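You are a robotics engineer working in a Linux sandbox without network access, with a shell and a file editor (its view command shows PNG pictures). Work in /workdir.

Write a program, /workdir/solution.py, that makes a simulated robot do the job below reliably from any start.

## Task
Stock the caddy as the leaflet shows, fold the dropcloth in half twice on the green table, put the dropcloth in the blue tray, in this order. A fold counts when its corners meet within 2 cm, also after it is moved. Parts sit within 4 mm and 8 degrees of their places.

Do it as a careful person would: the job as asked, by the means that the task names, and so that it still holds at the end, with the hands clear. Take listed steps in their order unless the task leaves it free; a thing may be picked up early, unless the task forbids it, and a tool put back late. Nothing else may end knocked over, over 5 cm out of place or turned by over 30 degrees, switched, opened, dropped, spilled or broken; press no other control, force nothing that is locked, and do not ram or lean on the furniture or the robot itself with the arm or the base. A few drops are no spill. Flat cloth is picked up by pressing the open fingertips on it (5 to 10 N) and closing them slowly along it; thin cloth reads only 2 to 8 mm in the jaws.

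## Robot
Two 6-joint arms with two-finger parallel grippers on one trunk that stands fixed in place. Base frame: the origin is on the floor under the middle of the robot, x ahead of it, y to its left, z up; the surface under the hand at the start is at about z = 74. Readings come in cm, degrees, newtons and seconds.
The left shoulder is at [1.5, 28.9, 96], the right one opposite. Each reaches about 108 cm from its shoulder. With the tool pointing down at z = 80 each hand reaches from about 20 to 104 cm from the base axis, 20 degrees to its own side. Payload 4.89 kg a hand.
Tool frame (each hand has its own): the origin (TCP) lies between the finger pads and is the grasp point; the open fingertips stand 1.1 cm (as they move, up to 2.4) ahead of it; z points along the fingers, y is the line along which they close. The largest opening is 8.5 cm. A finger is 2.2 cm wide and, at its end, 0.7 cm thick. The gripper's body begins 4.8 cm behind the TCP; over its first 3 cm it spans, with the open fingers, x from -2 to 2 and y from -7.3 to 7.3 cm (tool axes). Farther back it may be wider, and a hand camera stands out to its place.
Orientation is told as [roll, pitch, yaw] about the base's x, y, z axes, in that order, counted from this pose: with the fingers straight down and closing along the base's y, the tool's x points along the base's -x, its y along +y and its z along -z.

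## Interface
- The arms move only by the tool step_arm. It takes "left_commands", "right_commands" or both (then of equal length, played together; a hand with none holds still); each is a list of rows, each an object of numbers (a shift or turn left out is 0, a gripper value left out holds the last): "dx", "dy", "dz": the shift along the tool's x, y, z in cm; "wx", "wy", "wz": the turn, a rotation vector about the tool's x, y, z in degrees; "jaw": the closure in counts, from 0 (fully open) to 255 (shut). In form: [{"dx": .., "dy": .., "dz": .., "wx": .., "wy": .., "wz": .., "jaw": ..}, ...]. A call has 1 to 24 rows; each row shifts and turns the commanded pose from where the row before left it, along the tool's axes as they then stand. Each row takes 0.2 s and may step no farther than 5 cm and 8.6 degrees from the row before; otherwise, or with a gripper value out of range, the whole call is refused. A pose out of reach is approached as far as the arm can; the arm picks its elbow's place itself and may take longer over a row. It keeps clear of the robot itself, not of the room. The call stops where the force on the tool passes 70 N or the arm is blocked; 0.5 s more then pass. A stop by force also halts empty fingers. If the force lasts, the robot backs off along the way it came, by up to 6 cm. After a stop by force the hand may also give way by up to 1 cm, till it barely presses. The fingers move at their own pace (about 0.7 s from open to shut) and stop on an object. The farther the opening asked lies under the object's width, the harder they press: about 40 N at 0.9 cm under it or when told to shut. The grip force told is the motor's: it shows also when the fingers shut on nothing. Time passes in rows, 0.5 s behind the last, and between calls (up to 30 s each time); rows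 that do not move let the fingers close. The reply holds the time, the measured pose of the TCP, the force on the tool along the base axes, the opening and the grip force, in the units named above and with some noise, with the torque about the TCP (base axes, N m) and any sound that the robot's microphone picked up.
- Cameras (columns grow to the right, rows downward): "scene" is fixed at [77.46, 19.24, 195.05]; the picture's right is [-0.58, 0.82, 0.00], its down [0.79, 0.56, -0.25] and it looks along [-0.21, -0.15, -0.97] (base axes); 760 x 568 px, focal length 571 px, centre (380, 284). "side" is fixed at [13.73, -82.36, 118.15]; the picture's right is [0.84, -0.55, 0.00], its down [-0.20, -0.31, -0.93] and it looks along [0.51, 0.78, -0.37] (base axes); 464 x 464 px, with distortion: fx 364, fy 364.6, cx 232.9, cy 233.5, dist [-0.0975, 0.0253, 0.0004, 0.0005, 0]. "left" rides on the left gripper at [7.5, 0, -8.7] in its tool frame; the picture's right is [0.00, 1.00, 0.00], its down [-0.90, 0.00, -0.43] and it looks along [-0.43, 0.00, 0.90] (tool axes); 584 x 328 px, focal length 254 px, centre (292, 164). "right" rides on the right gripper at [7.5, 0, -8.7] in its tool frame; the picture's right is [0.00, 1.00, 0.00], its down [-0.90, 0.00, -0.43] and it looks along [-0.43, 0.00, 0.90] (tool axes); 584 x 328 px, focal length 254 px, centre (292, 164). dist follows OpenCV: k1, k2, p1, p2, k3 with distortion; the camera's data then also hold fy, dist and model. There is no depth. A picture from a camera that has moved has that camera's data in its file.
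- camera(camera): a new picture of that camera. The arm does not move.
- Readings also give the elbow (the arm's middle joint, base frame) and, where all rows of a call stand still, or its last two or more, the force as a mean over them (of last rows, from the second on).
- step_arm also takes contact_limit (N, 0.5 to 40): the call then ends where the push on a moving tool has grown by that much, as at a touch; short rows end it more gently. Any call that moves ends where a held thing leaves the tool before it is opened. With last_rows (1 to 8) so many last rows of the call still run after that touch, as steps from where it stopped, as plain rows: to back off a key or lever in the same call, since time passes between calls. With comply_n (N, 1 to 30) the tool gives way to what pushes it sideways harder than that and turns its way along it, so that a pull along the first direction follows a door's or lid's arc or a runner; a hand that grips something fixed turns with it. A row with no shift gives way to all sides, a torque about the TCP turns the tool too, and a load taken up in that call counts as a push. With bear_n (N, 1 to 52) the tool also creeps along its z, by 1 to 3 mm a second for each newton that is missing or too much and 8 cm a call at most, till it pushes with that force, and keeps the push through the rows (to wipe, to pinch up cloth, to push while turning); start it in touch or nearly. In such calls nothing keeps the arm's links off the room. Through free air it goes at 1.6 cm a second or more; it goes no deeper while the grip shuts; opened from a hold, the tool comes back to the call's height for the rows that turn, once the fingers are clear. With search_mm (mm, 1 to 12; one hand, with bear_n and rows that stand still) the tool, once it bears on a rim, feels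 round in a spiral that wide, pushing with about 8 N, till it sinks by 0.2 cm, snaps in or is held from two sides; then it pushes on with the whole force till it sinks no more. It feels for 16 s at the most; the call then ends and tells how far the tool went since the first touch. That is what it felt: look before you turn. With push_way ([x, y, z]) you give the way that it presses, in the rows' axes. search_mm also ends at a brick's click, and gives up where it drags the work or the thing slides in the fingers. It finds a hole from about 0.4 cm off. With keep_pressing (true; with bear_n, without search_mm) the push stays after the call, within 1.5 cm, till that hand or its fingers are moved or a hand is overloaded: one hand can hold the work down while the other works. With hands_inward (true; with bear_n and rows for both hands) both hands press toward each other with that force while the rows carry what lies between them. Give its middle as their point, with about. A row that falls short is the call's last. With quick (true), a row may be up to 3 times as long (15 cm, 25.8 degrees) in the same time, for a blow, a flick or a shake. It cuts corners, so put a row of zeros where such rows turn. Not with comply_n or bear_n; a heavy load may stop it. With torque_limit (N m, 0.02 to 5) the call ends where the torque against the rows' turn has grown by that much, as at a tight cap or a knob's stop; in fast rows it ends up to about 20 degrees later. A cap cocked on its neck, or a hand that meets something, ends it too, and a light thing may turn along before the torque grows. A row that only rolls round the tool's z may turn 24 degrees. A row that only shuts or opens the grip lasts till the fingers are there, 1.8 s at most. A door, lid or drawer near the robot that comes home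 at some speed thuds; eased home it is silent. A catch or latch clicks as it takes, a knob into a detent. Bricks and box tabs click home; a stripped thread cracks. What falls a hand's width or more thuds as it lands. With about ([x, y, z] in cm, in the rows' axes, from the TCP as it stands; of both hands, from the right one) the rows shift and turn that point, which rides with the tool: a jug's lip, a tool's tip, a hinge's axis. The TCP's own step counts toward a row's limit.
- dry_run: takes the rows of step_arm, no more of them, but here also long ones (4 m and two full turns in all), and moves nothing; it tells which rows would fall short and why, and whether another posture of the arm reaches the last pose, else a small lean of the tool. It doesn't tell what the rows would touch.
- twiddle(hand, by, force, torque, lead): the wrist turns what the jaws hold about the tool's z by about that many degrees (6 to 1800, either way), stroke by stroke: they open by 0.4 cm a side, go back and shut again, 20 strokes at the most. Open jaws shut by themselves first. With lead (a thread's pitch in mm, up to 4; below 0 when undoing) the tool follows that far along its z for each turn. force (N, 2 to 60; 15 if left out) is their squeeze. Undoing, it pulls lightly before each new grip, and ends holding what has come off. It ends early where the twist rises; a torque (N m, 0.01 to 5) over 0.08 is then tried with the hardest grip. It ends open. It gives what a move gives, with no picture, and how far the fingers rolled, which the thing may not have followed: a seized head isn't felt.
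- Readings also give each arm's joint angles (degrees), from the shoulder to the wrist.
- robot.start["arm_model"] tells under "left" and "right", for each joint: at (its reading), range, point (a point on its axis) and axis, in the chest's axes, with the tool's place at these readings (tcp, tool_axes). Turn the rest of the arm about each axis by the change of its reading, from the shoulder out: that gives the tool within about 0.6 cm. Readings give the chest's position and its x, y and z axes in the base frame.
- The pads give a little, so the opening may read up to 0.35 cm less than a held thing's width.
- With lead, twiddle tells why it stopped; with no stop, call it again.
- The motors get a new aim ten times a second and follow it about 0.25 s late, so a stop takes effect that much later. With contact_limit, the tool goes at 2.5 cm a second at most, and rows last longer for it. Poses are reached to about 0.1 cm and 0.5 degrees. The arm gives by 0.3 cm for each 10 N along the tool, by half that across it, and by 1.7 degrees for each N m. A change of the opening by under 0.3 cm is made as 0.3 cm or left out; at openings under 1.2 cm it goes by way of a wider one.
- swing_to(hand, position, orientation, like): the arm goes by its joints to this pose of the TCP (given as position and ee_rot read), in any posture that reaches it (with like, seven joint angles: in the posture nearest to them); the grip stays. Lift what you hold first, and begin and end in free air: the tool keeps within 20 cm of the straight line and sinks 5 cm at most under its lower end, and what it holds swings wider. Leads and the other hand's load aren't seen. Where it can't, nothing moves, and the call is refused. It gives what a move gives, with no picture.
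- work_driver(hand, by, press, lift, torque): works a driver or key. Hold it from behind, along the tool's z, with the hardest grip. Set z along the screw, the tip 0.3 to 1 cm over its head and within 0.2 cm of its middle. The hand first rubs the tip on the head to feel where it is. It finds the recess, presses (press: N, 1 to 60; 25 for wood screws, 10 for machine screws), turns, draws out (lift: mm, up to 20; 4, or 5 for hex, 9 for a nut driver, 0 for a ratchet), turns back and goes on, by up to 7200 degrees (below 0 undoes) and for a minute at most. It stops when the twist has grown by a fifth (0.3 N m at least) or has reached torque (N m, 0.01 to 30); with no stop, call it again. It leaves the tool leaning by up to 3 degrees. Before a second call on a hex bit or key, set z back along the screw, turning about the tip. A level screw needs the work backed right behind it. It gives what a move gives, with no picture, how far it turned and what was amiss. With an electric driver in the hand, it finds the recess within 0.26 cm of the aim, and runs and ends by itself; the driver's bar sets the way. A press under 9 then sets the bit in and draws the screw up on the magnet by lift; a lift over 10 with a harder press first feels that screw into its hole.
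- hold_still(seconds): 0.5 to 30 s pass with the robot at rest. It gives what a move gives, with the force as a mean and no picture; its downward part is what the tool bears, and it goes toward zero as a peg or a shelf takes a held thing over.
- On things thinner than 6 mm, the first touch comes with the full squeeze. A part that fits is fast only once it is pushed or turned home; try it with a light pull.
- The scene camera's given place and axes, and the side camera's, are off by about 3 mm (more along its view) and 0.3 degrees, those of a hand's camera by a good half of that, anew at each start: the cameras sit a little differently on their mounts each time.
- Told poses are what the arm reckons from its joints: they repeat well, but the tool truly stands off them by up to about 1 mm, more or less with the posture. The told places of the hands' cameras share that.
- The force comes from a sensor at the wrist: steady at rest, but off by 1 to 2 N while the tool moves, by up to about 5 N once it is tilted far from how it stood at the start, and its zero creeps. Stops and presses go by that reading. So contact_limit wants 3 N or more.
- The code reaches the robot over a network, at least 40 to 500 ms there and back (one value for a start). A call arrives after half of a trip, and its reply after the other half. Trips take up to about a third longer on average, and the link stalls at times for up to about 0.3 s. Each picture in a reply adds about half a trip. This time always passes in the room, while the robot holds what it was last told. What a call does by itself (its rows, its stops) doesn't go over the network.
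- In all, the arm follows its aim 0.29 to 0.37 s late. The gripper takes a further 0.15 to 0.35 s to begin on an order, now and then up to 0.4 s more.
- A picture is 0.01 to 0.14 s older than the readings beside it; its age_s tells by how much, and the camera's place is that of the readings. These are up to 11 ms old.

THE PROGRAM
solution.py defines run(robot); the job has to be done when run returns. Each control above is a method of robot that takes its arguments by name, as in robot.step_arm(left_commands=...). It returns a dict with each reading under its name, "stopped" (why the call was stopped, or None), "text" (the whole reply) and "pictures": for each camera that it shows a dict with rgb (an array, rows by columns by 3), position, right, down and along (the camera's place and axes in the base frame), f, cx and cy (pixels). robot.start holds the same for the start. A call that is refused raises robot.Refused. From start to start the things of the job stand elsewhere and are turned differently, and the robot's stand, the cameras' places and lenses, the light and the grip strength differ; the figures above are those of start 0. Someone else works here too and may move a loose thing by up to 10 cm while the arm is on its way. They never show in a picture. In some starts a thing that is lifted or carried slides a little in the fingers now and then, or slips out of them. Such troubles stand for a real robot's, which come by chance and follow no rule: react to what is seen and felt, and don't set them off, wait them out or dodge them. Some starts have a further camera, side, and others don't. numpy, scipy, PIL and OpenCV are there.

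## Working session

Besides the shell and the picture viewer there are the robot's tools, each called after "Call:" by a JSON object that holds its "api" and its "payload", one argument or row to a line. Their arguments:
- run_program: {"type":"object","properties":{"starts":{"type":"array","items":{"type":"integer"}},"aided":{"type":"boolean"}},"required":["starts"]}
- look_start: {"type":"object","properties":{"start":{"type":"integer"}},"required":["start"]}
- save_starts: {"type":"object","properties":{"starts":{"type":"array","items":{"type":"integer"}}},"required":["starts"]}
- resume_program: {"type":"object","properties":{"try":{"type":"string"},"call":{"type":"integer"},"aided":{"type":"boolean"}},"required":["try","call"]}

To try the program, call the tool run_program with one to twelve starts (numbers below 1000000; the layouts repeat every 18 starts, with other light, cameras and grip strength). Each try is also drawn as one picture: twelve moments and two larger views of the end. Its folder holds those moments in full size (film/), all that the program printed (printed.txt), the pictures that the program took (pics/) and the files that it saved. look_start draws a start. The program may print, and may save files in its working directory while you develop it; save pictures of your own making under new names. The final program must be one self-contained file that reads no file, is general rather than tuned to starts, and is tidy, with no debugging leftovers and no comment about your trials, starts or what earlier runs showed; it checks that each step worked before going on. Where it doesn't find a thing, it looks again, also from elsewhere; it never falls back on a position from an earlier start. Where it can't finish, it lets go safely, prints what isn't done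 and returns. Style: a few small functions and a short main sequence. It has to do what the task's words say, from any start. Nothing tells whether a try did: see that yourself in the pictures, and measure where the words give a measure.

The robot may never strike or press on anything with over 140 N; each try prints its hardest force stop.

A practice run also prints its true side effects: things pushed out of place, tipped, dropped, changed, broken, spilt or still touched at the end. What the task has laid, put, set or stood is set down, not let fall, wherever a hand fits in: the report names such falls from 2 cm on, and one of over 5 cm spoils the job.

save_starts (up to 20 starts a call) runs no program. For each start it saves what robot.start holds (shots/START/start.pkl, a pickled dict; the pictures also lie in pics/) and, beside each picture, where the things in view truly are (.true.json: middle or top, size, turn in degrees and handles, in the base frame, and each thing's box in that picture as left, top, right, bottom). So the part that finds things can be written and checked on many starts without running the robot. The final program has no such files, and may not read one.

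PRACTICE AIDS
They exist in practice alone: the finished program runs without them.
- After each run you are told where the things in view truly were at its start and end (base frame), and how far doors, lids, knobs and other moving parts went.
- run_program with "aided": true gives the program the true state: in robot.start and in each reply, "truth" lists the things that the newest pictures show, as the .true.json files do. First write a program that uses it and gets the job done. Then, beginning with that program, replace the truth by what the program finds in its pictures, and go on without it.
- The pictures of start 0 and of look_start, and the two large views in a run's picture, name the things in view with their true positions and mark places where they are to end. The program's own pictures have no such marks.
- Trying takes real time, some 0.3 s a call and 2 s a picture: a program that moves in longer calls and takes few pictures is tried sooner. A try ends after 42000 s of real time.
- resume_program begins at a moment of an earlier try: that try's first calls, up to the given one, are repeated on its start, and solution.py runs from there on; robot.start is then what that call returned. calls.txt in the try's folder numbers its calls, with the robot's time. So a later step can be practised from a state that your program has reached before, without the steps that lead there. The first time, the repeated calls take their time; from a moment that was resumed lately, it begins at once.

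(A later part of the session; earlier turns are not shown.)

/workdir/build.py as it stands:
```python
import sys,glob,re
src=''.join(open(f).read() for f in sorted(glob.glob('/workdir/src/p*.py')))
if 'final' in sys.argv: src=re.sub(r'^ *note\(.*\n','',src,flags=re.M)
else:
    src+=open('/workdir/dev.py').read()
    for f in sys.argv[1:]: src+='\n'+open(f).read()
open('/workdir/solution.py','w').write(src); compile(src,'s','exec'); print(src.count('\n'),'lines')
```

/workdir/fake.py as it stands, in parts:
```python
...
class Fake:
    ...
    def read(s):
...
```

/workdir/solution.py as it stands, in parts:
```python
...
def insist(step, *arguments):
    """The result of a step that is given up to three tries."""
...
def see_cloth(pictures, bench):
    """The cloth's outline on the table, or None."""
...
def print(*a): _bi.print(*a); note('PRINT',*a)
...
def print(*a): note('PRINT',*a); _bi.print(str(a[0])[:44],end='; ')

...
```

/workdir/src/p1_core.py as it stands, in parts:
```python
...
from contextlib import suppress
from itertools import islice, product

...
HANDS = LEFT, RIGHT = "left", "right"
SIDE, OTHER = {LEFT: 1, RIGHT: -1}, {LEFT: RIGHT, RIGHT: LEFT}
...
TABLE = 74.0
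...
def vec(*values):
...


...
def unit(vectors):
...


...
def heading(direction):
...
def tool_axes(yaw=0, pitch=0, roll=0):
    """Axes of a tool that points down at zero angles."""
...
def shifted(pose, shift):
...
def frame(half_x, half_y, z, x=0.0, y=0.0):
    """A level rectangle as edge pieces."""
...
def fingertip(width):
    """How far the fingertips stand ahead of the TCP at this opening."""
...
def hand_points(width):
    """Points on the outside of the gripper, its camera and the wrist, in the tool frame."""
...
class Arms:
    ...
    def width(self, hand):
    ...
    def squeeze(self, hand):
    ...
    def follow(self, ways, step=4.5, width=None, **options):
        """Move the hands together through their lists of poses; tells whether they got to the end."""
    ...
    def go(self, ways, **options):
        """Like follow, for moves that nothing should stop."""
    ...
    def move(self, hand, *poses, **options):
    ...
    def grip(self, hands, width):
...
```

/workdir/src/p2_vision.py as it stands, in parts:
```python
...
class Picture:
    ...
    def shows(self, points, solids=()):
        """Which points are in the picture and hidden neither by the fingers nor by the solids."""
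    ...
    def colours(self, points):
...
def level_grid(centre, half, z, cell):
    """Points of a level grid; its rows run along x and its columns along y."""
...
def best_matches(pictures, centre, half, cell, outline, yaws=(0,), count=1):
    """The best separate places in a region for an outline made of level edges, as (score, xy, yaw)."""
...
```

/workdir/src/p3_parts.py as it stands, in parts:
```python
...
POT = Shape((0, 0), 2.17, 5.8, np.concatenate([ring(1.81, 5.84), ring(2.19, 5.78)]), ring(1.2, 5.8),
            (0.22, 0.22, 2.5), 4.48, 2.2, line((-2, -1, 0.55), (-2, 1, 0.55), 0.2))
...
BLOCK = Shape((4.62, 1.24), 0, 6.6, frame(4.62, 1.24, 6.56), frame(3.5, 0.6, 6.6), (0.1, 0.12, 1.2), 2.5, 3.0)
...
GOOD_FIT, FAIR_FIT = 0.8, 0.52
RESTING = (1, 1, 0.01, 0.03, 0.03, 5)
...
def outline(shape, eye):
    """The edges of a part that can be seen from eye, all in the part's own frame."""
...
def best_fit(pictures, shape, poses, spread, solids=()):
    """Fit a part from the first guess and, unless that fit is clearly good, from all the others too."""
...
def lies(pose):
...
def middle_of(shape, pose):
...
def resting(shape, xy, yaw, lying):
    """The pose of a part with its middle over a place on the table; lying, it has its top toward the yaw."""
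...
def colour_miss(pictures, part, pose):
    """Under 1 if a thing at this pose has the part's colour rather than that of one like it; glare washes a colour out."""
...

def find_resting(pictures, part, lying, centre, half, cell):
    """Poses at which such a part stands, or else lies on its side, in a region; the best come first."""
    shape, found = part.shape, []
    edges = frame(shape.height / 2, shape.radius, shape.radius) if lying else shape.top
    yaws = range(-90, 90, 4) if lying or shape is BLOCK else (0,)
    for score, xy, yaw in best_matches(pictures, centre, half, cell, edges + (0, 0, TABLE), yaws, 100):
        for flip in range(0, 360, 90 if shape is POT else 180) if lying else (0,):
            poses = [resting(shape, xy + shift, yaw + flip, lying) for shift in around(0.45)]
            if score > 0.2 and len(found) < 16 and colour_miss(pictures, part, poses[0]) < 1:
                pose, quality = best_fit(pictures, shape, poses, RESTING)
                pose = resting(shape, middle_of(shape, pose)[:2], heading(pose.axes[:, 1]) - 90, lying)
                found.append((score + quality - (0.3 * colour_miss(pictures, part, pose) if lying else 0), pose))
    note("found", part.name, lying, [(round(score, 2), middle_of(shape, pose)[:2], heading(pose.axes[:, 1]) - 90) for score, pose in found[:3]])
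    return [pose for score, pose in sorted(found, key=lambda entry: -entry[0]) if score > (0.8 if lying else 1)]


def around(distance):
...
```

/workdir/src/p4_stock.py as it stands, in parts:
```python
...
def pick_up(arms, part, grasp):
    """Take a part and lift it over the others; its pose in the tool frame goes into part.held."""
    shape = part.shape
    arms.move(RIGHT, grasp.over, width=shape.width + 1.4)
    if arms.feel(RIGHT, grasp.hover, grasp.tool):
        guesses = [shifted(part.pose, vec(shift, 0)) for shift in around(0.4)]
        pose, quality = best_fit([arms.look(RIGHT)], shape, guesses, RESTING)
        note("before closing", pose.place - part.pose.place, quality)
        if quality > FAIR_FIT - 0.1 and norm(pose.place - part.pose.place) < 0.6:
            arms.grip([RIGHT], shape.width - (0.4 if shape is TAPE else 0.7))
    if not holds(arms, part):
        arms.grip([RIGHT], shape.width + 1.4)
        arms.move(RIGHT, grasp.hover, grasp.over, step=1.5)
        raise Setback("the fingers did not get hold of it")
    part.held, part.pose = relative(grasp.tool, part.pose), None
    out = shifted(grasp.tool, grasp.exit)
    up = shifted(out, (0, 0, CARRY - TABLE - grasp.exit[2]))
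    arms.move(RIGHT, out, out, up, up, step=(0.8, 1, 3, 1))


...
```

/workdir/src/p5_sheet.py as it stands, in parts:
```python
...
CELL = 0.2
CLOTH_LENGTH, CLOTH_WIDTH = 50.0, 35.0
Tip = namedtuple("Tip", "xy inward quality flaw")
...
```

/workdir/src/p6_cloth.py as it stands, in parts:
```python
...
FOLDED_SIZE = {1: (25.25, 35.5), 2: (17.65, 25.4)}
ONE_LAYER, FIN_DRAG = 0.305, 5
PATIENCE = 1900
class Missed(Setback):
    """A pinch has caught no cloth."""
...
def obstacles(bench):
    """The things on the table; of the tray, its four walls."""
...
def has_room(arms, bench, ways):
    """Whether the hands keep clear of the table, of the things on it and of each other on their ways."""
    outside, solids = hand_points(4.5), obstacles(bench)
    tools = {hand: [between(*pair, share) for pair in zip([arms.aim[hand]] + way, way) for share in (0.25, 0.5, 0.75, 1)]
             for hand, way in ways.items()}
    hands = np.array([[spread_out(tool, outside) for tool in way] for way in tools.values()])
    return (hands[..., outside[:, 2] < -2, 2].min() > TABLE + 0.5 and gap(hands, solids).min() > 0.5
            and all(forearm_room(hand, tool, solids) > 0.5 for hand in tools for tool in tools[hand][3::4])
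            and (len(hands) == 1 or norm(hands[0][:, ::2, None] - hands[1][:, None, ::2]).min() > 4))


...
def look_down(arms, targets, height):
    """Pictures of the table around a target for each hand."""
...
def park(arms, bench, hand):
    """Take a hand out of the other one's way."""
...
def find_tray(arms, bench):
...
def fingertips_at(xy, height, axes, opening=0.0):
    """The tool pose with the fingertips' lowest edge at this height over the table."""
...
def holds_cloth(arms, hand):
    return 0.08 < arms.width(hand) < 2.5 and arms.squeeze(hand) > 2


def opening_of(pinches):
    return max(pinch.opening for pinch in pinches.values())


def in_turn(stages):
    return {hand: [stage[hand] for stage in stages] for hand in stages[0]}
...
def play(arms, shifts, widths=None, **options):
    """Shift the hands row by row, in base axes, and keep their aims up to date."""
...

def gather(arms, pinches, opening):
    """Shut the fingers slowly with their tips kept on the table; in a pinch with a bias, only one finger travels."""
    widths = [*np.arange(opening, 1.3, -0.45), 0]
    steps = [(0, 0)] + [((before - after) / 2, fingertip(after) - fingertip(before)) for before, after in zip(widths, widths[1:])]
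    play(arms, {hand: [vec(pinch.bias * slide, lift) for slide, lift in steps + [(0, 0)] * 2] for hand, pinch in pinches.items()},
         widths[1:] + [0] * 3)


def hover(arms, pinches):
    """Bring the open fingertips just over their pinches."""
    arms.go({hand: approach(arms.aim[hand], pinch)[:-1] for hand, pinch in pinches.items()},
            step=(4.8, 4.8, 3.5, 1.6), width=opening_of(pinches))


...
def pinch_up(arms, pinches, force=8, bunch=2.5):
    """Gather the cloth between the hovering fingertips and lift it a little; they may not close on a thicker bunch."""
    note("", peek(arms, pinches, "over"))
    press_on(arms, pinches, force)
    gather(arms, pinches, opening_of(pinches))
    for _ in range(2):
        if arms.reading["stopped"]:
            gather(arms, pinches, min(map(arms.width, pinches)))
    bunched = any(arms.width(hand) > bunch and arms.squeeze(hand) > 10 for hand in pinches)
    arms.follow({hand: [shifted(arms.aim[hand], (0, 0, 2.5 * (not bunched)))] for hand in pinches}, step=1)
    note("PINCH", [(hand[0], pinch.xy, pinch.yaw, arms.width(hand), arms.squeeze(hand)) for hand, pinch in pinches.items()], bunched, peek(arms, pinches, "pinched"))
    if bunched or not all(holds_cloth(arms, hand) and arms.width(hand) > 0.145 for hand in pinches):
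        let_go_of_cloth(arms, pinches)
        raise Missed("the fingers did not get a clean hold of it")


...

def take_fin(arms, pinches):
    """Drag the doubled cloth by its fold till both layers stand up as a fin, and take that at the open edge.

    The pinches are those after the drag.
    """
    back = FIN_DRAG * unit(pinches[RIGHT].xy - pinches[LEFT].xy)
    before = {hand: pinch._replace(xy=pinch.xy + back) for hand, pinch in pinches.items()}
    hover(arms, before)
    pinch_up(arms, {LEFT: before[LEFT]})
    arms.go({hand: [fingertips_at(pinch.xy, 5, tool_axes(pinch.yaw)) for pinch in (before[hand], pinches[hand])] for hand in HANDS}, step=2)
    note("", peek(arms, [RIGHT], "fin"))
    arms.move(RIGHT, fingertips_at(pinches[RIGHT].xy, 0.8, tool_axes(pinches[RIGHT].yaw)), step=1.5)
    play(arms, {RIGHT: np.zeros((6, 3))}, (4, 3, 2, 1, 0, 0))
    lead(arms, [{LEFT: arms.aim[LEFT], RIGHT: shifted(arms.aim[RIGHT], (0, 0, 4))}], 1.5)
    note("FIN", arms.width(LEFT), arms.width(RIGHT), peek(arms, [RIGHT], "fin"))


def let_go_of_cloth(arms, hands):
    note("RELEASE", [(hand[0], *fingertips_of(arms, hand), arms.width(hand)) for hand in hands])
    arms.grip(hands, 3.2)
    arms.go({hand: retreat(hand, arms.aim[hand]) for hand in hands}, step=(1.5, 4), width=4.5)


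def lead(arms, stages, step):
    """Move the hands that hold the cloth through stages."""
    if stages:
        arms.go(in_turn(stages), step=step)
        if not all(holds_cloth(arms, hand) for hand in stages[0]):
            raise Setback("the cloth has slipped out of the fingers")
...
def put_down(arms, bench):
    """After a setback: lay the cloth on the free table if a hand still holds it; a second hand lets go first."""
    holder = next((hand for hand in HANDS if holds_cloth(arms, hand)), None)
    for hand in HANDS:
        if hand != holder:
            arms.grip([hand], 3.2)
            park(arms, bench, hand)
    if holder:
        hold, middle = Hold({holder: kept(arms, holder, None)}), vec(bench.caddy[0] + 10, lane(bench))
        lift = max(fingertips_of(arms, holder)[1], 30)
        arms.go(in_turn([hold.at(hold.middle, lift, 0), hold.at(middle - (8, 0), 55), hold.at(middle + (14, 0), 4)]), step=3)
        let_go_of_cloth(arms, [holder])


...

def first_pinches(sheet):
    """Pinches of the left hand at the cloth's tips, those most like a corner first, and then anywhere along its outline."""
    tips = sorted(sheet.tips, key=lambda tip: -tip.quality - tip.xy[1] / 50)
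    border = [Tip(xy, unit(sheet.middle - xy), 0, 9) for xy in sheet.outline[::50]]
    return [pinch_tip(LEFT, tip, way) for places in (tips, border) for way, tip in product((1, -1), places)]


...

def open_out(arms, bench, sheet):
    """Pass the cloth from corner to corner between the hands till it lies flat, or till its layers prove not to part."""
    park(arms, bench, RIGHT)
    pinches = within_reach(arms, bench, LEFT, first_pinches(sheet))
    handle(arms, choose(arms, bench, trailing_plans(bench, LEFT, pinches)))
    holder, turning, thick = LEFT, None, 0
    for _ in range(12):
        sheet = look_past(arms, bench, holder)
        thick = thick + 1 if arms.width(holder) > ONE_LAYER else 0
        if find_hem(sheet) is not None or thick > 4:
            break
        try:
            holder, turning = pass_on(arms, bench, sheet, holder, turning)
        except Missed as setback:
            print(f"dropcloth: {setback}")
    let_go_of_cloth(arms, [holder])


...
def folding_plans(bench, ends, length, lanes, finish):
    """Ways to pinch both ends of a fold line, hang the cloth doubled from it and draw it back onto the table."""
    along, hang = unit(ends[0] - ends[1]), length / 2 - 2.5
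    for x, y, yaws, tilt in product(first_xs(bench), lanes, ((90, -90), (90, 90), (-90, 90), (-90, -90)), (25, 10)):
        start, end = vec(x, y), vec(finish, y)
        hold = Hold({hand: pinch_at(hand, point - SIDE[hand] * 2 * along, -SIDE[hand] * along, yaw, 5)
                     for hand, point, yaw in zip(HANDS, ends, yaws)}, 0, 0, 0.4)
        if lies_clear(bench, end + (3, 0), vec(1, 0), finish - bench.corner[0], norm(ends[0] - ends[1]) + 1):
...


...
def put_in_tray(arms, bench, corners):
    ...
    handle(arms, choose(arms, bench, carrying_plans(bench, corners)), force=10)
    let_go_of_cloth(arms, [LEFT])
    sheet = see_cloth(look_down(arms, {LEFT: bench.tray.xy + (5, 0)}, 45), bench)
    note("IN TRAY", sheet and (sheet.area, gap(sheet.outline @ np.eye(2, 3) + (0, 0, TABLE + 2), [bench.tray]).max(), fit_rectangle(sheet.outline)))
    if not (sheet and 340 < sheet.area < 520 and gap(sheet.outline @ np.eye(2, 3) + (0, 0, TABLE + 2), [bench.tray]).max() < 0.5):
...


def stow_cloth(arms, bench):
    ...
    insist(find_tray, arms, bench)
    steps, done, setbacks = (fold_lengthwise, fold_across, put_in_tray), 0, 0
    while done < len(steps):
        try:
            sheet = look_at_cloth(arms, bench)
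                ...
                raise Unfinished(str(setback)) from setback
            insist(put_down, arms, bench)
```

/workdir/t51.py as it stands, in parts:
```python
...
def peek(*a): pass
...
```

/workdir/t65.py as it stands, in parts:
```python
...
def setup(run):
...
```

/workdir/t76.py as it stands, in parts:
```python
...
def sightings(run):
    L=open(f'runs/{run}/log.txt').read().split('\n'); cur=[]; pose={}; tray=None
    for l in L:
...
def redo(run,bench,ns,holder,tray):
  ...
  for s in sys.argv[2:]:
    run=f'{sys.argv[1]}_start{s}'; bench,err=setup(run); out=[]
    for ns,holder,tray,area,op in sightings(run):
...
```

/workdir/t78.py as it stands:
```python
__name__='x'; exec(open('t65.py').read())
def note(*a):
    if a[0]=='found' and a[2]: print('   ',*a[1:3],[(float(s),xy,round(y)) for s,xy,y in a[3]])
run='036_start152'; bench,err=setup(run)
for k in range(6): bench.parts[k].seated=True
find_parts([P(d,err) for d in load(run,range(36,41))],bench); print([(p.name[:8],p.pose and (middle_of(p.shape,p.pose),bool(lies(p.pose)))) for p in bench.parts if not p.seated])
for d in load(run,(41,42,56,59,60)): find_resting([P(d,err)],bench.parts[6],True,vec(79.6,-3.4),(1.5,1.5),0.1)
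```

View /workdir/v/a.png

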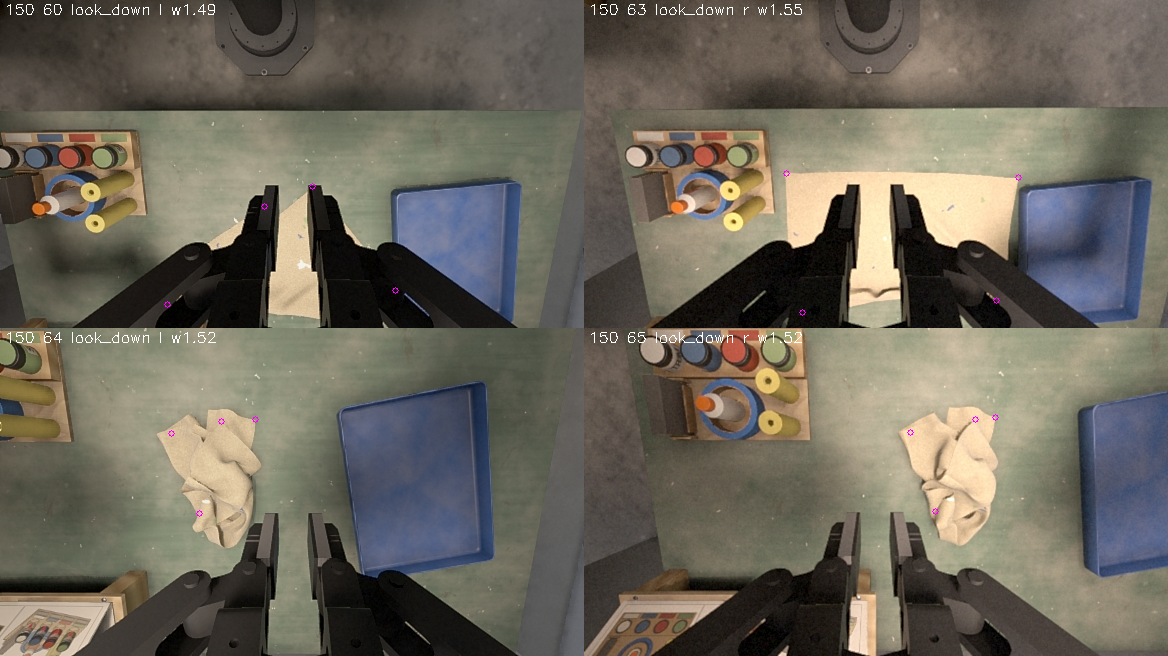

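```bash
cd /workdir && python3 - <<'E'
s=open('/workdir/src/p3_parts.py').read()
old=s[s.index('def find_resting'):s.index('    note("found"')]
new='''def find_resting(pictures, part, lying, centre, half, cell):
    """Poses at which such a part stands, or else lies on its side, in a region; the best come first."""
    shape, found = part.shape, []
    edges = frame(shape.height / 2, shape.radius, shape.radius) if lying else shape.top
    yaws = range(-90, 90, 4) if lying or shape is BLOCK else (0,)
    flips = range(0, 360, 90 if shape is POT else 180) if lying else (0,)
    for score, xy, yaw in best_matches(pictures, centre, half, cell, edges + (0, 0, TABLE), yaws, 100):
        guesses = [[resting(shape, xy + shift, yaw + flip, lying) for shift in around(0.45)] for flip in flips]
        if score > 0.2 and len(found) < 12 + 4 * len(flips) and min(colour_miss(pictures, part, poses[0]) for poses in guesses) < 1:
            for poses in guesses:
                pose, quality = best_fit(pictures, shape, poses, RESTING)
                pose = resting(shape, middle_of(shape, pose)[:2], heading(pose.axes[:, 1]) - 90, lying)
                found.append((score + quality - (0.15 * colour_miss(pictures, part, pose) if lying else 0), pose))
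'''
s=s.replace(old,new).replace("for score, pose in found[:3]])","for score, pose in sorted(found, key=lambda entry: -entry[0])[:3]])")
open('/workdir/src/p3_parts.py','w').write(s)

s=open('/workdir/src/p5_sheet.py').read()
s=s.replace("CLOTH_LENGTH, CLOTH_WIDTH = 50.0, 35.0","CLOTH_LENGTH, CLOTH_WIDTH = 50.55, 35.0")
open('/workdir/src/p5_sheet.py','w').write(s)

s=open('/workdir/src/p6_cloth.py').read()
s=s.replace("outside, solids = hand_points(4.5), obstacles(bench)","outside, solids = hand_points(5.6), obstacles(bench)")
s=s.replace("return 0.08 < arms.width(hand) < 2.5 and arms.squeeze(hand) > 2","return 0.08 < arms.width(hand) < (2.5 if arms.squeeze(hand) > 2 else 1.2)")
s=s.replace("""            arms.grip([hand], 3.2)
            park(arms, bench, hand)""","""            arms.grip([hand], max(arms.width(hand), 3.2))
            park(arms, bench, hand)""")
s=s.replace("-SIDE[hand] * along, yaw, 5)","-SIDE[hand] * along, yaw, 4.4)")
old=s[s.index('def take_fin'):s.index('def let_go_of_cloth')]
new='''def take_fin(arms, pinches):
    """Drag the doubled cloth by its fold till both layers stand up as a fin, and take that at the open edge.

    The pinches are those after the drag.
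    """
    def dragged(by):
        return {hand: pinch._replace(xy=pinch.xy + (by - FIN_DRAG) * way) for hand, pinch in pinches.items()}

    way = unit(pinches[LEFT].xy - pinches[RIGHT].xy)
    hover(arms, dragged(0))
    pinch_up(arms, {LEFT: dragged(0)[LEFT]})
    for start, end, height in ((0, FIN_DRAG, 5), (FIN_DRAG, FIN_DRAG + 3, 7)):
        arms.grip([RIGHT], FIN_OPENING)
        arms.go(in_turn([{hand: fingertips_at(pinch.xy, height, tool_axes(pinch.yaw)) for hand, pinch in dragged(by).items()}
                         for by in (start, end)]), step=2)
        note("", peek(arms, [RIGHT], "fin"))
        pinch = dragged(end)[RIGHT]
        arms.move(RIGHT, fingertips_at(pinch.xy, 0.8, tool_axes(pinch.yaw), FIN_OPENING), step=1.5)
        gather(arms, {RIGHT: pinch}, FIN_OPENING)
        arms.move(RIGHT, shifted(arms.aim[RIGHT], (0, 0, 2)), step=0.6)
        note("FIN", arms.width(LEFT), arms.width(RIGHT), arms.squeeze(RIGHT), peek(arms, [RIGHT], "fin"))
        if arms.width(RIGHT) > ONE_LAYER + 0.03:
            return
    let_go_of_cloth(arms, HANDS)
    raise Missed("the fingers did not get hold of both layers")


'''
s=s.replace(old,new).replace("ONE_LAYER, FIN_DRAG = 0.305, 5","ONE_LAYER, FIN_DRAG, FIN_OPENING = 0.305, 5, 6.8")
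old=s[s.index('def first_pinches'):s.index('    border = [Tip(')]
new='''def first_pinches(sheet, liking):
    """Pinches of the left hand at the cloth's tips and then anywhere along its outline.

    The tips come first that are most like a corner and lie farthest along the liking.
    """
    tips = sorted(sheet.tips, key=lambda tip: -tip.quality - tip.xy @ liking)
'''
s=s.replace(old,new)
s=s.replace("def open_out(arms, bench, sheet):","def open_out(arms, bench, sheet, liking):").replace("first_pinches(sheet))","first_pinches(sheet, liking))")
s=s.replace("""    steps, done, setbacks = (fold_lengthwise, fold_across, put_in_tray), 0, 0
""","""    steps, done, setbacks = (fold_lengthwise, fold_across, put_in_tray), 0, 0
    likings = chain([vec(0, 0.02)], cycle([vec(-0.07, -0.02), vec(-0.07, 0.02)]))
""").replace("open_out(arms, bench, sheet)\n","open_out(arms, bench, sheet, next(likings))\n")
open('/workdir/src/p6_cloth.py','w').write(s)
s=open('/workdir/src/p1_core.py').read()
s=s.replace("from itertools import islice, product","from itertools import chain, cycle, product")
open('/workdir/src/p1_core.py','w').write(s)
E
grep -n "islice" src/*.py
python3 t78.py | cut -c1-200; cat t51.py | cut -c1-220
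```

```text
    sample pot True [(1.11, array([79.65, -3.44]), 68), (1.08, array([79.61, -3.58]), 67), (0.69, array([ 54.73, -34.38]), -22)]
[('sample p', (array([79.65, -3.44, 76.17]), True)), ('sample p', (array([ 65.41, -47.14,  76.9 ]), False)), ('sample p', (array([ 62.72, -20.68,  76.9 ]), False))]
    sample pot True [(1.08, array([79.75, -3.44]), 68), (0.89, array([79.75, -3.44]), 68), (0.85, array([79.68, -4.18]), -23)]
    sample pot True [(0.9, array([79.61, -3.34]), 72), (0.75, array([78.21, -3.37]), -11), (-0.15, array([79.74, -3.41]), -111)]
    sample pot True [(0.91, array([79.58, -3.34]), 72), (0.76, array([78.27, -3.25]), -13), (0.6, array([79.09, -2.25]), 9)]
    sample pot True [(1.0, array([79.79, -3.41]), 69), (0.86, array([79.78, -3.39]), 70), (0.82, array([79.7 , -3.93]), -21)]
    sample pot True [(0.85, array([79.56, -3.35]), 71), (0.71, array([78.21, -3.21]), -15), (-0.25, array([79.69, -3.4 ]), -111)]
exec(open('fake.py').read())
import traceback
def peek(*a): pass
V={}
VERB='v' in sys.argv
def attempt(name,f,*a):
    R.fails.clear(); n=R.rows; t=time.process_time(); R.cpu=0; P_.clear()
    try: r=f(*a); print(' ',name+''.join(P_),'(%d) cpu%.0f;'%(len(R.fails),time.process_time()-t-R.cpu),end=''); return r
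    except Setback as e: print(name,'FAILED',e,len(R.fails),R.fails[:3]); raise
def timed(f):
    def g(s,**k):
        t=time.process_time(); r=f(s,**k); s.cpu=getattr(s,'cpu',0)+time.process_time()-t; return r
    return g
Fake.dry_run=timed(Fake.dry_run); Fake.step_arm=timed(Fake.step_arm)
P_=[]; _c=choose
def choose(a,b,plans):
    p=_c(a,b,plans)
    if plans.__name__[0]=='h': P_.append(str([round(p.hold.pinches[h].yaw+p.hold.pinches[h].turn) for h in HANDS]).replace(' ','') if p else '[-]')
    return p
def past(h):
    for back in (23,42): look_down(arms,{OTHER[h]:vec(max(fingertips_of(arms,h)[0][0]-back,30),lane(b)+SIDE[OTHER[h]]*5)},54)
def both(): look_down(arms,{h:vec(b.caddy[0]+8,lane(b)+SIDE[h]*15) for h in HANDS},50)
_pt=pull_taut
def pull_taut(arms): return present_hold(arms,HANDS).span
def step(name,rel):
    global straight_run,H,T,ENDS
    past(H); hx=fingertips_of(arms,H)[0]; tips=[]
    if rel is not None:
        rel=vec(rel[0],rel[1]*SIDE[OTHER[H]]); inw=heading(-rel)+(0 if T is None else 45*SIDE[OTHER[H]]); tips=[Tip(hx+rel,toward(inw),1,0.3)]
    straight_run=lambda o,xy,side,most: xy+18*unit(hx-xy)
    H,T=attempt(name+H[0],pass_on,arms,b,Sheet(None,0,0,tips,True),H,T)
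    return np.array([fingertips_of(arms,x)[0] for x in HANDS])
_sr=straight_run
for k in [int(a) for a in sys.argv[1:] if a.isdigit()]:
  try:
    b,c=bench_of(k); R=Fake(); arms=Arms(R); print('\nLAYOUT',k,b.caddy[:2],'lane %.0f'%(lane(b)-b.caddy[1]),end=''); both()
    sh=Sheet(c[:0],0,0,[Tip(c[i],unit(c.mean(0)-c[i]),1,0.3) for i in(3,1)],True)
    park(arms,b,RIGHT); attempt('trail',lambda:handle(arms,choose(arms,b,trailing_plans(b,LEFT,within_reach(arms,b,LEFT,first_pinches(sh)))))); H,T=LEFT,None
    step('diag',(-36,22))
    if 'mirror' in sys.argv: step('trail',None); step('diag',(-38,14))
    if 'long' in sys.argv: step('long',(-28,33)); ends=step('short',(-29,-1))
    elif 'again' in sys.argv: step('short',(-25,18)); step('long',(-43,-1)); step('short',(-29,-1)); step('trail',None); continue
    else: ends=step('short',(-25,18))
    if 'fold' not in sys.argv: continue
    straight_run=_sr; h=H
    d=toward(heading(ends[0]-ends[1])-90); end=np.mean(ends,0)
    past(h); let_go_of_cloth(arms,[h]); both()
    hem=find_hem(rect(end-d*21,46,35,heading(d))); print(' hem',(hem-b.corner).round().tolist(),end='')
    attempt('F1',fold_lengthwise,arms,b,hem); m=np.mean([fingertips_of(arms,x)[0] for x in HANDS],0); both()
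    attempt('F2',fold_across,arms,b,folded_corners(rect(m-(12.5,0),25.5,35.3),1)); m=np.mean([fingertips_of(arms,x)[0] for x in HANDS],0); both()
    park(arms,b,RIGHT)
    attempt('carry',lambda:handle(arms,choose(arms,b,carrying_plans(b,folded_corners(rect(m-(9,0),18,25.7),2))),force=10)); let_go_of_cloth(arms,[LEFT])
  except Setback: print(traceback.format_exc()[-200:],R.fails[-2:])
```

```bash
cd /workdir && grep -nE "^(PRINT|before closing|grasp|INSIST)" runs/036_start158/log.txt | sed -n '/stopped in row 7/,$p' | cut -c1-170 | head -32; echo; grep -n -B7 "out of reach" runs/036_start153/log.txt | cut -c1-200
```

```text
85:PRINT filler bottle: stopped in row 7 (right hand): the held thing left the tool; the commanded pose is now the measured one
107:grasp filler bottle 2.31 [ 80.71 -37.58  81.54] [ 0.  0. -1.] -0.00 [0.  0.  0.4]
111:before closing [0.05 0.01 0.  ] 0.62
128:grasp roller sleeve 4.15 [ 72.66 -22.35  82.74] [ 0.  0. -1.] -0.00 [0.  0.  0.4]
132:before closing [ 0.02  0.02 -0.  ] 0.89
149:grasp roller sleeve 5.30 [ 73.06 -34.49  82.74] [ 0.  0. -1.] -0.00 [0.  0.  0.4]
153:before closing [-0.    0.03 -0.  ] 0.89
170:grasp sample pot 2.79 [ 64.06 -36.57  79.84] [ 0.  0. -1.] -0.00 [0.  0.  0.4]
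174:before closing [-0.02 -0.01 -0.  ] 0.82
191:grasp sample pot 3.89 [69.74 -6.39 79.84] [ 0.  0. -1.] -0.00 [0.  0.  0.4]
195:before closing [-0.03  0.   -0.  ] 0.72
212:grasp sample pot 3.89 [ 68.55 -46.78  79.84] [ 0.  0. -1.] -0.00 [0.  0.  0.4]
216:before closing [ 0.02  0.   -0.  ] 0.77
219:PRINT sample pot: stopped in row 7 (right hand): the held thing left the tool; the commanded pose is now the measured one
238:grasp sample pot 0.38 [ 66.85 -40.71  77.59] [ 0.14 -0.56 -0.82] -76.07 [0.  0.  0.4]
243:before closing [ 0.14 -0.18  0.  ] 0.36
246:PRINT sample pot: the fingers did not get hold of it
265:grasp sample pot 0.38 [ 66.83 -40.74  77.59] [ 0.14 -0.56 -0.82] -75.97 [0.  0.  0.4]
270:before closing [-0.06 -0.14  0.  ] 0.40
273:PRINT sample pot: the fingers did not get hold of it
292:grasp sample pot 0.38 [ 66.84 -40.74  77.59] [ 0.14 -0.56 -0.82] -75.79 [0.  0.  0.4]
297:before closing [-0.07 -0.16  0.  ] 0.39
300:PRINT sample pot: the fingers did not get hold of it
319:grasp sample pot 0.38 [ 66.81 -40.73  77.59] [ 0.14 -0.56 -0.82] -75.89 [0.  0.  0.4]
324:before closing [ 0.   -0.15  0.  ] 0.49
333:PRINT sample pot: a pose is out of reach
351:grasp sample pot 3.03 [ 70.15 -19.    79.84] [ 0.  0. -1.] -0.00 [0.  0.  0.4]
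355:before closing [ 0.01  0.02 -0.  ] 0.71
372:grasp sample pot 3.89 [50.7  -4.25 79.84] [ 0.  0. -1.] -0.00 [0.  0.  0.4]
376:before closing [-0.04  0.04  0.  ] 0.51
963:PRINT dropcloth: there is no room to handle it

189-  > pick_up r 1 [60.61, -19.77, 77.24] [-0.2, -25.0, 18.1] F [1.5, 0.6, 1.8] w 3.4 19.4 t 345.9 1437 
190-  > pick_up r 8 [60.56, -19.79, 91.3] [-0.2, -25.0, 18.1] F [1.0, -0.6, 1.2] w 3.4 19.5 t 348.7 1449 
191-  unreachable ((r ([ 67.35 -19.14  92.57] [ 67.35 -19.14  78.57])))
192-  > set_aside r 18 [67.1, -18.85, 80.94] [-0.2, 65.0, 44.7] F [-4.6, 2.2, 0.5] w 3.4 19.9 t 354.3 1470 
193-  > set_aside r 10 [67.11, -18.84, 78.53] [-0.2, 65.0, 44.7] F [-5.1, 2.7, 1.0] w 3.4 19.5 t 357.6 1482 stopped in row 10 (right hand): the force on the tool changed by as much as was asked; the c
194-  > let_go r 1 [67.11, -18.84, 78.53] [-0.2, 65.0, 44.7] F [-4.9, 2.9, 0.6] w 4.32 0.0 t 359.3 1487 
195-  unreachable ((r ([ 70.96 -15.    81.07] [ 70.96 -15.    92.5 ])))
196:PRINT roller sleeve: a pose is out of reach
```

```bash
cd /workdir && python3 - <<'E'
s=open('/workdir/src/p4_stock.py').read()
s=s.replace("if quality > FAIR_FIT - 0.1 and norm","if quality > FAIR_FIT - (0.22 if lies(pose) else 0.1) and norm")
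open('/workdir/src/p4_stock.py','w').write(s)
s=open('/workdir/t51.py').read()
s=s.replace("first_pinches(sh)","first_pinches(sh,vec(0,0.02))").replace("V={}\n","V={}; ONE_LAYER=0\n")
open('/workdir/t51.py','w').write(s)
E
(timeout 560 python3 t51.py fold 0 1 2 3 4 5 6 7 8 > /tmp/a.txt 2>&1 & timeout 560 python3 t51.py fold 9 10 11 12 13 14 15 16 17 > /tmp/b.txt 2>&1; wait); cat /tmp/a.txt /tmp/b.txt | sed 's/ cpu[0-9]*//g; s/\[\[.*\]\]//' | cut -c1-200
```

```text
LAYOUT 0 [ 44. -28.] lane 38  trail (0);  diagl[0,0] (0);  shortr[-90,0] (0); hem   F1 (0);  F2 (0);  carry (0);
LAYOUT 1 [ 54. -23.] lane 41  trail (0);  diagl[0,0] (0);  shortr[-90,0] (0); hem   F1 (0);  F2 (0);  carry (0);
LAYOUT 2 [ 34. -23.] lane 39  trail (0);  diagl[0,0] (0);  shortr[-90,0] (0); hem   F1 (0);  F2 (0);  carry (0);
LAYOUT 3 [ 39. -33.] lane 38  trail (0);  diagl[0,0] (0);  shortr[-90,0] (0); hem   F1 (0);  F2 (0);  carry (0);
LAYOUT 4 [ 39. -28.] lane 41  trail (0);  diagl[0,0] (0);  shortr[-90,0] (0); hem   F1 (0);  F2 (0);  carry (0);
LAYOUT 5 [ 39. -38.] lane 41  trail (0);  diagl[0,0] (0);  shortr[-90,0] (0); hem   F1 (0);  F2 (0);  carry (0);
LAYOUT 6 [ 54. -33.] lane 40  trail (0);  diagl[0,0] (0);  shortr[-90,0] (0); hem   F1 (0);  F2 (0);  carry (0);
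LAYOUT 7 [ 39. -33.] lane 40  trail (0);  diagl[0,0] (0);  shortr[-90,0] (0); hem   F1 (0);  F2 (0);  carry (0);
LAYOUT 8 [ 49. -33.] lane 41  trail (0);  diagl[0,0] (0);  shortr[-90,0] (0); hem   F1 (0);  F2 (0);  carry (0);
LAYOUT 9 [ 49. -38.] lane 39  trail (0);  diagl[0,0] (0);  shortr[-90,0] (0); hem   F1 (0);  F2 (0);  carry (0);
LAYOUT 10 [ 54. -38.] lane 37  trail (0);  diagl[0,0] (0);  shortr[-90,0] (0); hem   F1 (0);  F2 (0);  carry (0);
LAYOUT 11 [ 44. -33.] lane 41  trail (0);  diagl[0,0] (0);  shortr[-90,0] (0); hem   F1 (0);  F2 (0);  carry (0);
LAYOUT 12 [ 54. -48.] lane 41  trail (0);  diagl[0,0] (0);  shortr[-90,0] (0); hem   F1 (0);  F2 (0);  carry (0);
LAYOUT 13 [ 39. -48.] lane 41  trail (0);  diagl[0,0] (0);  shortr[-90,0] (0); hem   F1 (0);  F2 (8);  carry (0);
LAYOUT 14 [ 49. -33.] lane 41  trail (0);  diagl[0,0] (0);  shortr[-90,0] (0); hem   F1 (0);  F2 (0);  carry (0);
LAYOUT 15 [ 39. -48.] lane 40  trail (0);  diagl[0,0] (0);  shortr[-90,0] (0); hem   F1 (0);  F2 (8);  carry (0);
LAYOUT 16 [ 44. -38.] lane 41  trail (0);  diagl[0,0] (0);  shortr[-90,0] (0); hem   F1 (0);  F2 (0);  carry (0);
LAYOUT 17 [ 44. -33.] lane 41  trail (0);  diagl[0,0] (0);  shortr[-90,0] (0); hem   F1 (0);  F2 (0);  carry (0);
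```

```bash
cd /workdir && python3 - <<'E'
s=open('/workdir/src/p6_cloth.py').read()
old=s[s.index('def gather'):s.index('def hover')]
new='''def gather(arms, pinches):
    """Shut the fingers slowly with their tips kept at one height; in a pinch with a bias, only one finger travels."""
    for _ in range(3):
        widths = [*np.arange(min(map(arms.width, pinches)), 1.3, -0.45), 0]
        steps = [((wide - narrow) / 2, fingertip(narrow) - fingertip(wide)) for wide, narrow in zip(widths, widths[1:])]
        play(arms, {hand: [vec(pinch.bias * slide, lift) for slide, lift in [(0, 0), *steps, (0, 0), (0, 0)]]
                    for hand, pinch in pinches.items()}, widths[1:] + [0] * 3)
        if not arms.reading["stopped"]:
            break


'''
s=s.replace(old,new)
s=s.replace("""    gather(arms, pinches, opening_of(pinches))
    for _ in range(2):
        if arms.reading["stopped"]:
            gather(arms, pinches, min(map(arms.width, pinches)))
""","    gather(arms, pinches)\n")
s=s.replace("""        gather(arms, {RIGHT: pinch}, FIN_OPENING)
        arms.move(RIGHT, shifted(arms.aim[RIGHT], (0, 0, 2)), step=0.6)
""","""        gather(arms, {RIGHT: pinch})
        arms.follow({RIGHT: [shifted(arms.aim[RIGHT], (0, 0, 2))]}, step=0.6)
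""")
s=s.replace('''def opening_of(pinches):
    return max(pinch.opening for pinch in pinches.values())


''','').replace("width=opening_of(pinches))","width=max(pinch.opening for pinch in pinches.values()))")
open('/workdir/src/p6_cloth.py','w').write(s)
E
grep -n opening_of src/*.py x*.py | head -3
for s in 150 151 153 154 156 157 158 159 161; do grep -E "^(FOLD|STATE [12]|IN TRAY|CLOTH state)" runs/036_start$s/log.txt | grep -v "^CLOTH" | sed 's/STATE . //' | awk -v s=$s '/^FOLD/{a=$0;next}/^IN/{print s,$0;next}{print s,a,$0}' | tr -s ' ' | cut -c1-130; done
```

```text
x6.py:11:    arms.go({hand:[shifted(p,(0,0,height))] for hand,p in ways.items()},step=1.6,width=opening_of(pinches))
x6.py:20:    gather(arms,pinches,opening_of(pinches))
150 FOLD 1 [25.39 25.47] [35.66 34.97] 0.49 apart 0.40 True ERR1 0.67
150 FOLD 2 [17.74 18.27] [25.89 26.07] 0.36 apart 0.86 True ERR2 1.36
150 IN TRAY (423.33 -2.00 ([[60.06 53.47]
151 FOLD 1 [25.6 25.73] [37.23 35.45] 1.48 apart 1.92 False ERR1 2.87
151 FOLD 1 [25.6 25.67] [36.04 35.51] 0.44 apart 0.94 True ERR1 0.96
151 FOLD 2 [17.81 18.34] [25.72 25.88] 0.34 apart 0.92 True ERR2 1.28
151 IN TRAY (434.77 -2.00 ([[36.5 55.79]
153 FOLD 1 [26.55 25.43] [38.18 35.75] 2.53 apart 3.06 False ERR1 4.19
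153 FOLD 1 [25.64 25.31] [36.34 35.34] 0.52 apart 0.95 True ERR1 0.81
153 FOLD 2 [17.45 17.94] [25.93 25.82] 0.33 apart 0.60 True ERR2 1.80
154 FOLD 1 [25.74 25.31] [37.69 35.67] 1.87 apart 2.26 False ERR1 3.40
154 FOLD 1 [25.65 25.64] [36.56 35.67] 0.53 apart 1.32 True ERR1 0.88
154 FOLD 2 [17.79 18.91] [26.57 25.47] 0.91 apart 1.82 True ERR2 4.01
154 IN TRAY (442.62 -1.95 ([[49.34 44.11]
156 FOLD 1 [25.65 25.69] [35.98 35.48] 0.35 apart 0.97 True ERR1 0.58
156 FOLD 2 [17.97 18.27] [26.22 26. ] 0.27 apart 1.24 True ERR2 1.12
156 IN TRAY (438.20 -2.00 ([[50.12 28.43]
157 FOLD 1 [25.48 25.64] [35.56 35.89] 0.47 apart 0.62 True ERR1 0.46
157 FOLD 2 [18.12 18.35] [26.75 25.09] 0.97 apart 1.79 True ERR2 1.32
157 IN TRAY (435.52 -2.00 ([[43.69 43.99]
157 FOLD 1 [25.56 25.72] [35.8 35.8] 0.58 apart 0.84 True ERR1 1.01
157 FOLD 1 [21.9 19.7] [14.81 20.76] 2.53 apart 0.00 False ERR1 10.75
157 FOLD 1 [25.44 25.65] [35.47 35.89] 0.48 apart 0.59 True ERR1 0.24
157 FOLD 2 [18.01 18.13] [26.32 25.37] 0.42 apart 1.24 True ERR2 1.58
158 FOLD 1 [25.15 25.69] [35.81 35.8 ] 0.35 apart 0.54 True ERR1 0.41
158 FOLD 2 [18.06 16.93] [27.8 25.74] 1.49 apart 2.44 False ERR2 2.86
158 FOLD 1 [24.93 26.16] [37.08 34.39] 1.70 apart 1.82 False ERR1 3.93
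159 FOLD 1 [27.29 25.43] [37.89 35.74] 2.20 apart 3.27 False ERR1 4.44
161 FOLD 1 [27.14 25.32] [38.68 35.56] 2.96 apart 3.74 False ERR1 4.82
161 FOLD 1 [25.66 25.58] [35.76 34.95] 0.70 apart 0.78 True ERR1 2.44
161 FOLD 1 [23.93 18.59] [15.5 12.72] 2.89 apart 0.00 False ERR1 2.33
```

```bash
cd /workdir && cat > t79.py <<'E'
__name__='x'; exec(open('t76.py').read())
ims=[]
def states(run):
    L=open(f'runs/{run}/log.txt').read().split('\n'); k=-1
    for l in L:
        if l.startswith('sheet'): k+=1
        m=re.match(r'STATE ([12]) True ERR. (\S+)',l)
        if m: yield k,int(m.group(1)),float(m.group(2))
for s in sys.argv[2:]:
    run=f'{sys.argv[1]}_start{s}'; bench,err=setup(run); S=list(sightings(run))
    for k,f,e in list(states(run))[:2]:
        ns,holder,tray,area,op=S[k]; pics,sh=redo(run,bench,ns,holder,tray)
        grid=level_grid(sh.middle,(16,21),TABLE+0.3,0.1); best=max(pics,key=lambda p:p.shows(grid[:160]).sum())
        c=best.colours(grid); g=np.log(c[...,2]+4); g=g-cv2.GaussianBlur(g,(0,0),15)
        im=cv2.cvtColor(np.clip(128+g*700,0,255).astype(np.uint8),cv2.COLOR_GRAY2BGR); cv2.putText(im,f'{s} F{f} {e}',(4,14),0,0.5,(0,255,255)); ims.append(im)
while len(ims)%4: ims.append(ims[0]*0)
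cv2.imwrite('v/a.png',np.vstack([np.hstack(ims[i:i+4]) for i in range(0,len(ims),4)]))
E
python3 t79.py 036 161 154 153 156 160
```

```text
(no output)
```

View /workdir/v/a.png

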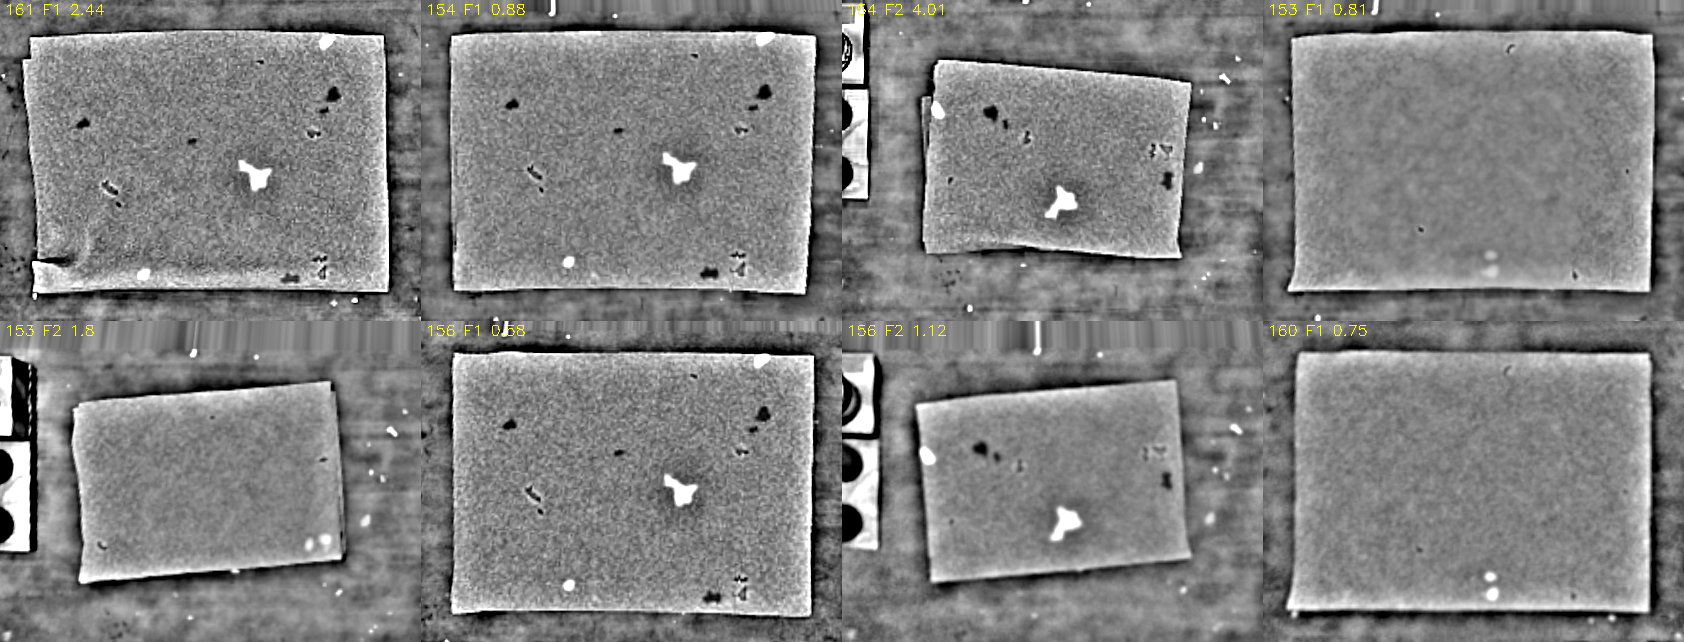

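```bash
cd /workdir && python3 - <<'E'
s=open('/workdir/src/p6_cloth.py').read()
s=s.replace("""    let_go_of_cloth(arms, [LEFT])
    sheet = see_cloth(look_down(""","""    let_go_of_cloth(arms, [LEFT])
    find_tray(arms, bench)
    sheet = see_cloth(look_down(""")
s=s.replace("""            insist(put_down, arms, bench)
""","""            insist(put_down, arms, bench)
            insist(find_tray, arms, bench)
""")
open('/workdir/src/p6_cloth.py','w').write(s)
E
cat > lint.py <<'E'
import ast,builtins,re
s=open('/workdir/solution.py').read(); t=ast.parse(s)
stores=set(); loads=set(); attrs=set(); top={}
for n in ast.walk(t):
    if isinstance(n,ast.Name): (loads if isinstance(n.ctx,ast.Load) else stores).add(n.id)
    elif isinstance(n,(ast.FunctionDef,ast.ClassDef)): stores.add(n.name); top[n.name]=n
    elif isinstance(n,ast.arg): stores.add(n.arg)
    elif isinstance(n,ast.alias): stores.add(n.asname or n.name)
    elif isinstance(n,ast.ExceptHandler) and n.name: stores.add(n.name)
    elif isinstance(n,ast.Attribute): attrs.add(n.attr)
print('undefined',loads-stores-set(dir(builtins))); print('unused',stores-loads-attrs)
for f in top.values():
    if isinstance(f,ast.FunctionDef):
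        ld={n.id for n in ast.walk(f) if isinstance(n,ast.Name) and isinstance(n.ctx,ast.Load)}
        st={n.id for n in ast.walk(f) if isinstance(n,ast.Name) and not isinstance(n.ctx,ast.Load)}|{a.arg for a in f.args.args}
        if st-ld-{'_','self'}: print(f.name,st-ld-{'_','self'})
print('long',[(i+1,len(l)) for i,l in enumerate(s.split('\n')) if len(l)>120].__len__(),[(i+1,len(l)) for i,l in enumerate(s.split('\n')) if len(l)>130]); print('blank3',len(re.findall(r'\n\n\n\n',s)))
E
python3 build.py final && python3 lint.py; head -c 700 runs/036_start156/calls.txt; ls runs/036_start156 | grep -v snap; ls runs/036_start156/pics | head -4; du -sh runs; df -h . | tail -1
```

```text
1733 lines
undefined set()
unused {'_', '__init__'}
find_caddy {'score'}
long 37 [(562, 132), (750, 132), (1096, 136), (1305, 141), (1335, 141), (1355, 134), (1392, 132), (1511, 136), (1547, 132), (1548, 131), (1577, 150), (1638, 131), (1658, 140), (1669, 137), (1670, 149)]
blank3 0
1 0.1 s dry_run
2 3.0 s step_arm
3 3.0 s dry_run
4 3.1 s dry_run
5 5.0 s step_arm
6 5.1 s camera
7 6.8 s dry_run
8 6.8 s dry_run
9 9.5 s step_arm
10 9.6 s camera
11 9.7 s dry_run
12 9.8 s dry_run
13 14.1 s step_arm
14 14.1 s camera
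15 14.2 s dry_run
16 14.3 s dry_run
17 16.8 s step_arm
18 16.8 s camera
19 16.9 s dry_run
20 17.0 s dry_run
21 18.4 s step_arm
22 18.5 s camera
23 18.6 s dry_run
24 18.7 s dry_run
25 21.2 s step_arm
26 21.3 s camera
27 21.4 s dry_run
28 21.5 s dry_run
29 22.9 s step_arm
30 23.0 s camera
31 23.1 s dry_run
32 23.2 s dry_run
33 25.7 s step_arm
34 25.8 s camera
35 25.9 s dry_run
36 26.0 s dry_run
37 27.5 s step_arm
38 27.5 s camera
39 57.6 s dry_run
40 57.7 s dry_run
calls.txt
film
film.png
log.txt
pics
printed.txt
solution.py
000_left.json
000_left.png
000_right.json
000_right.png
8.5G	runs
/dev/vda        252G   11G   72G  13% /
```

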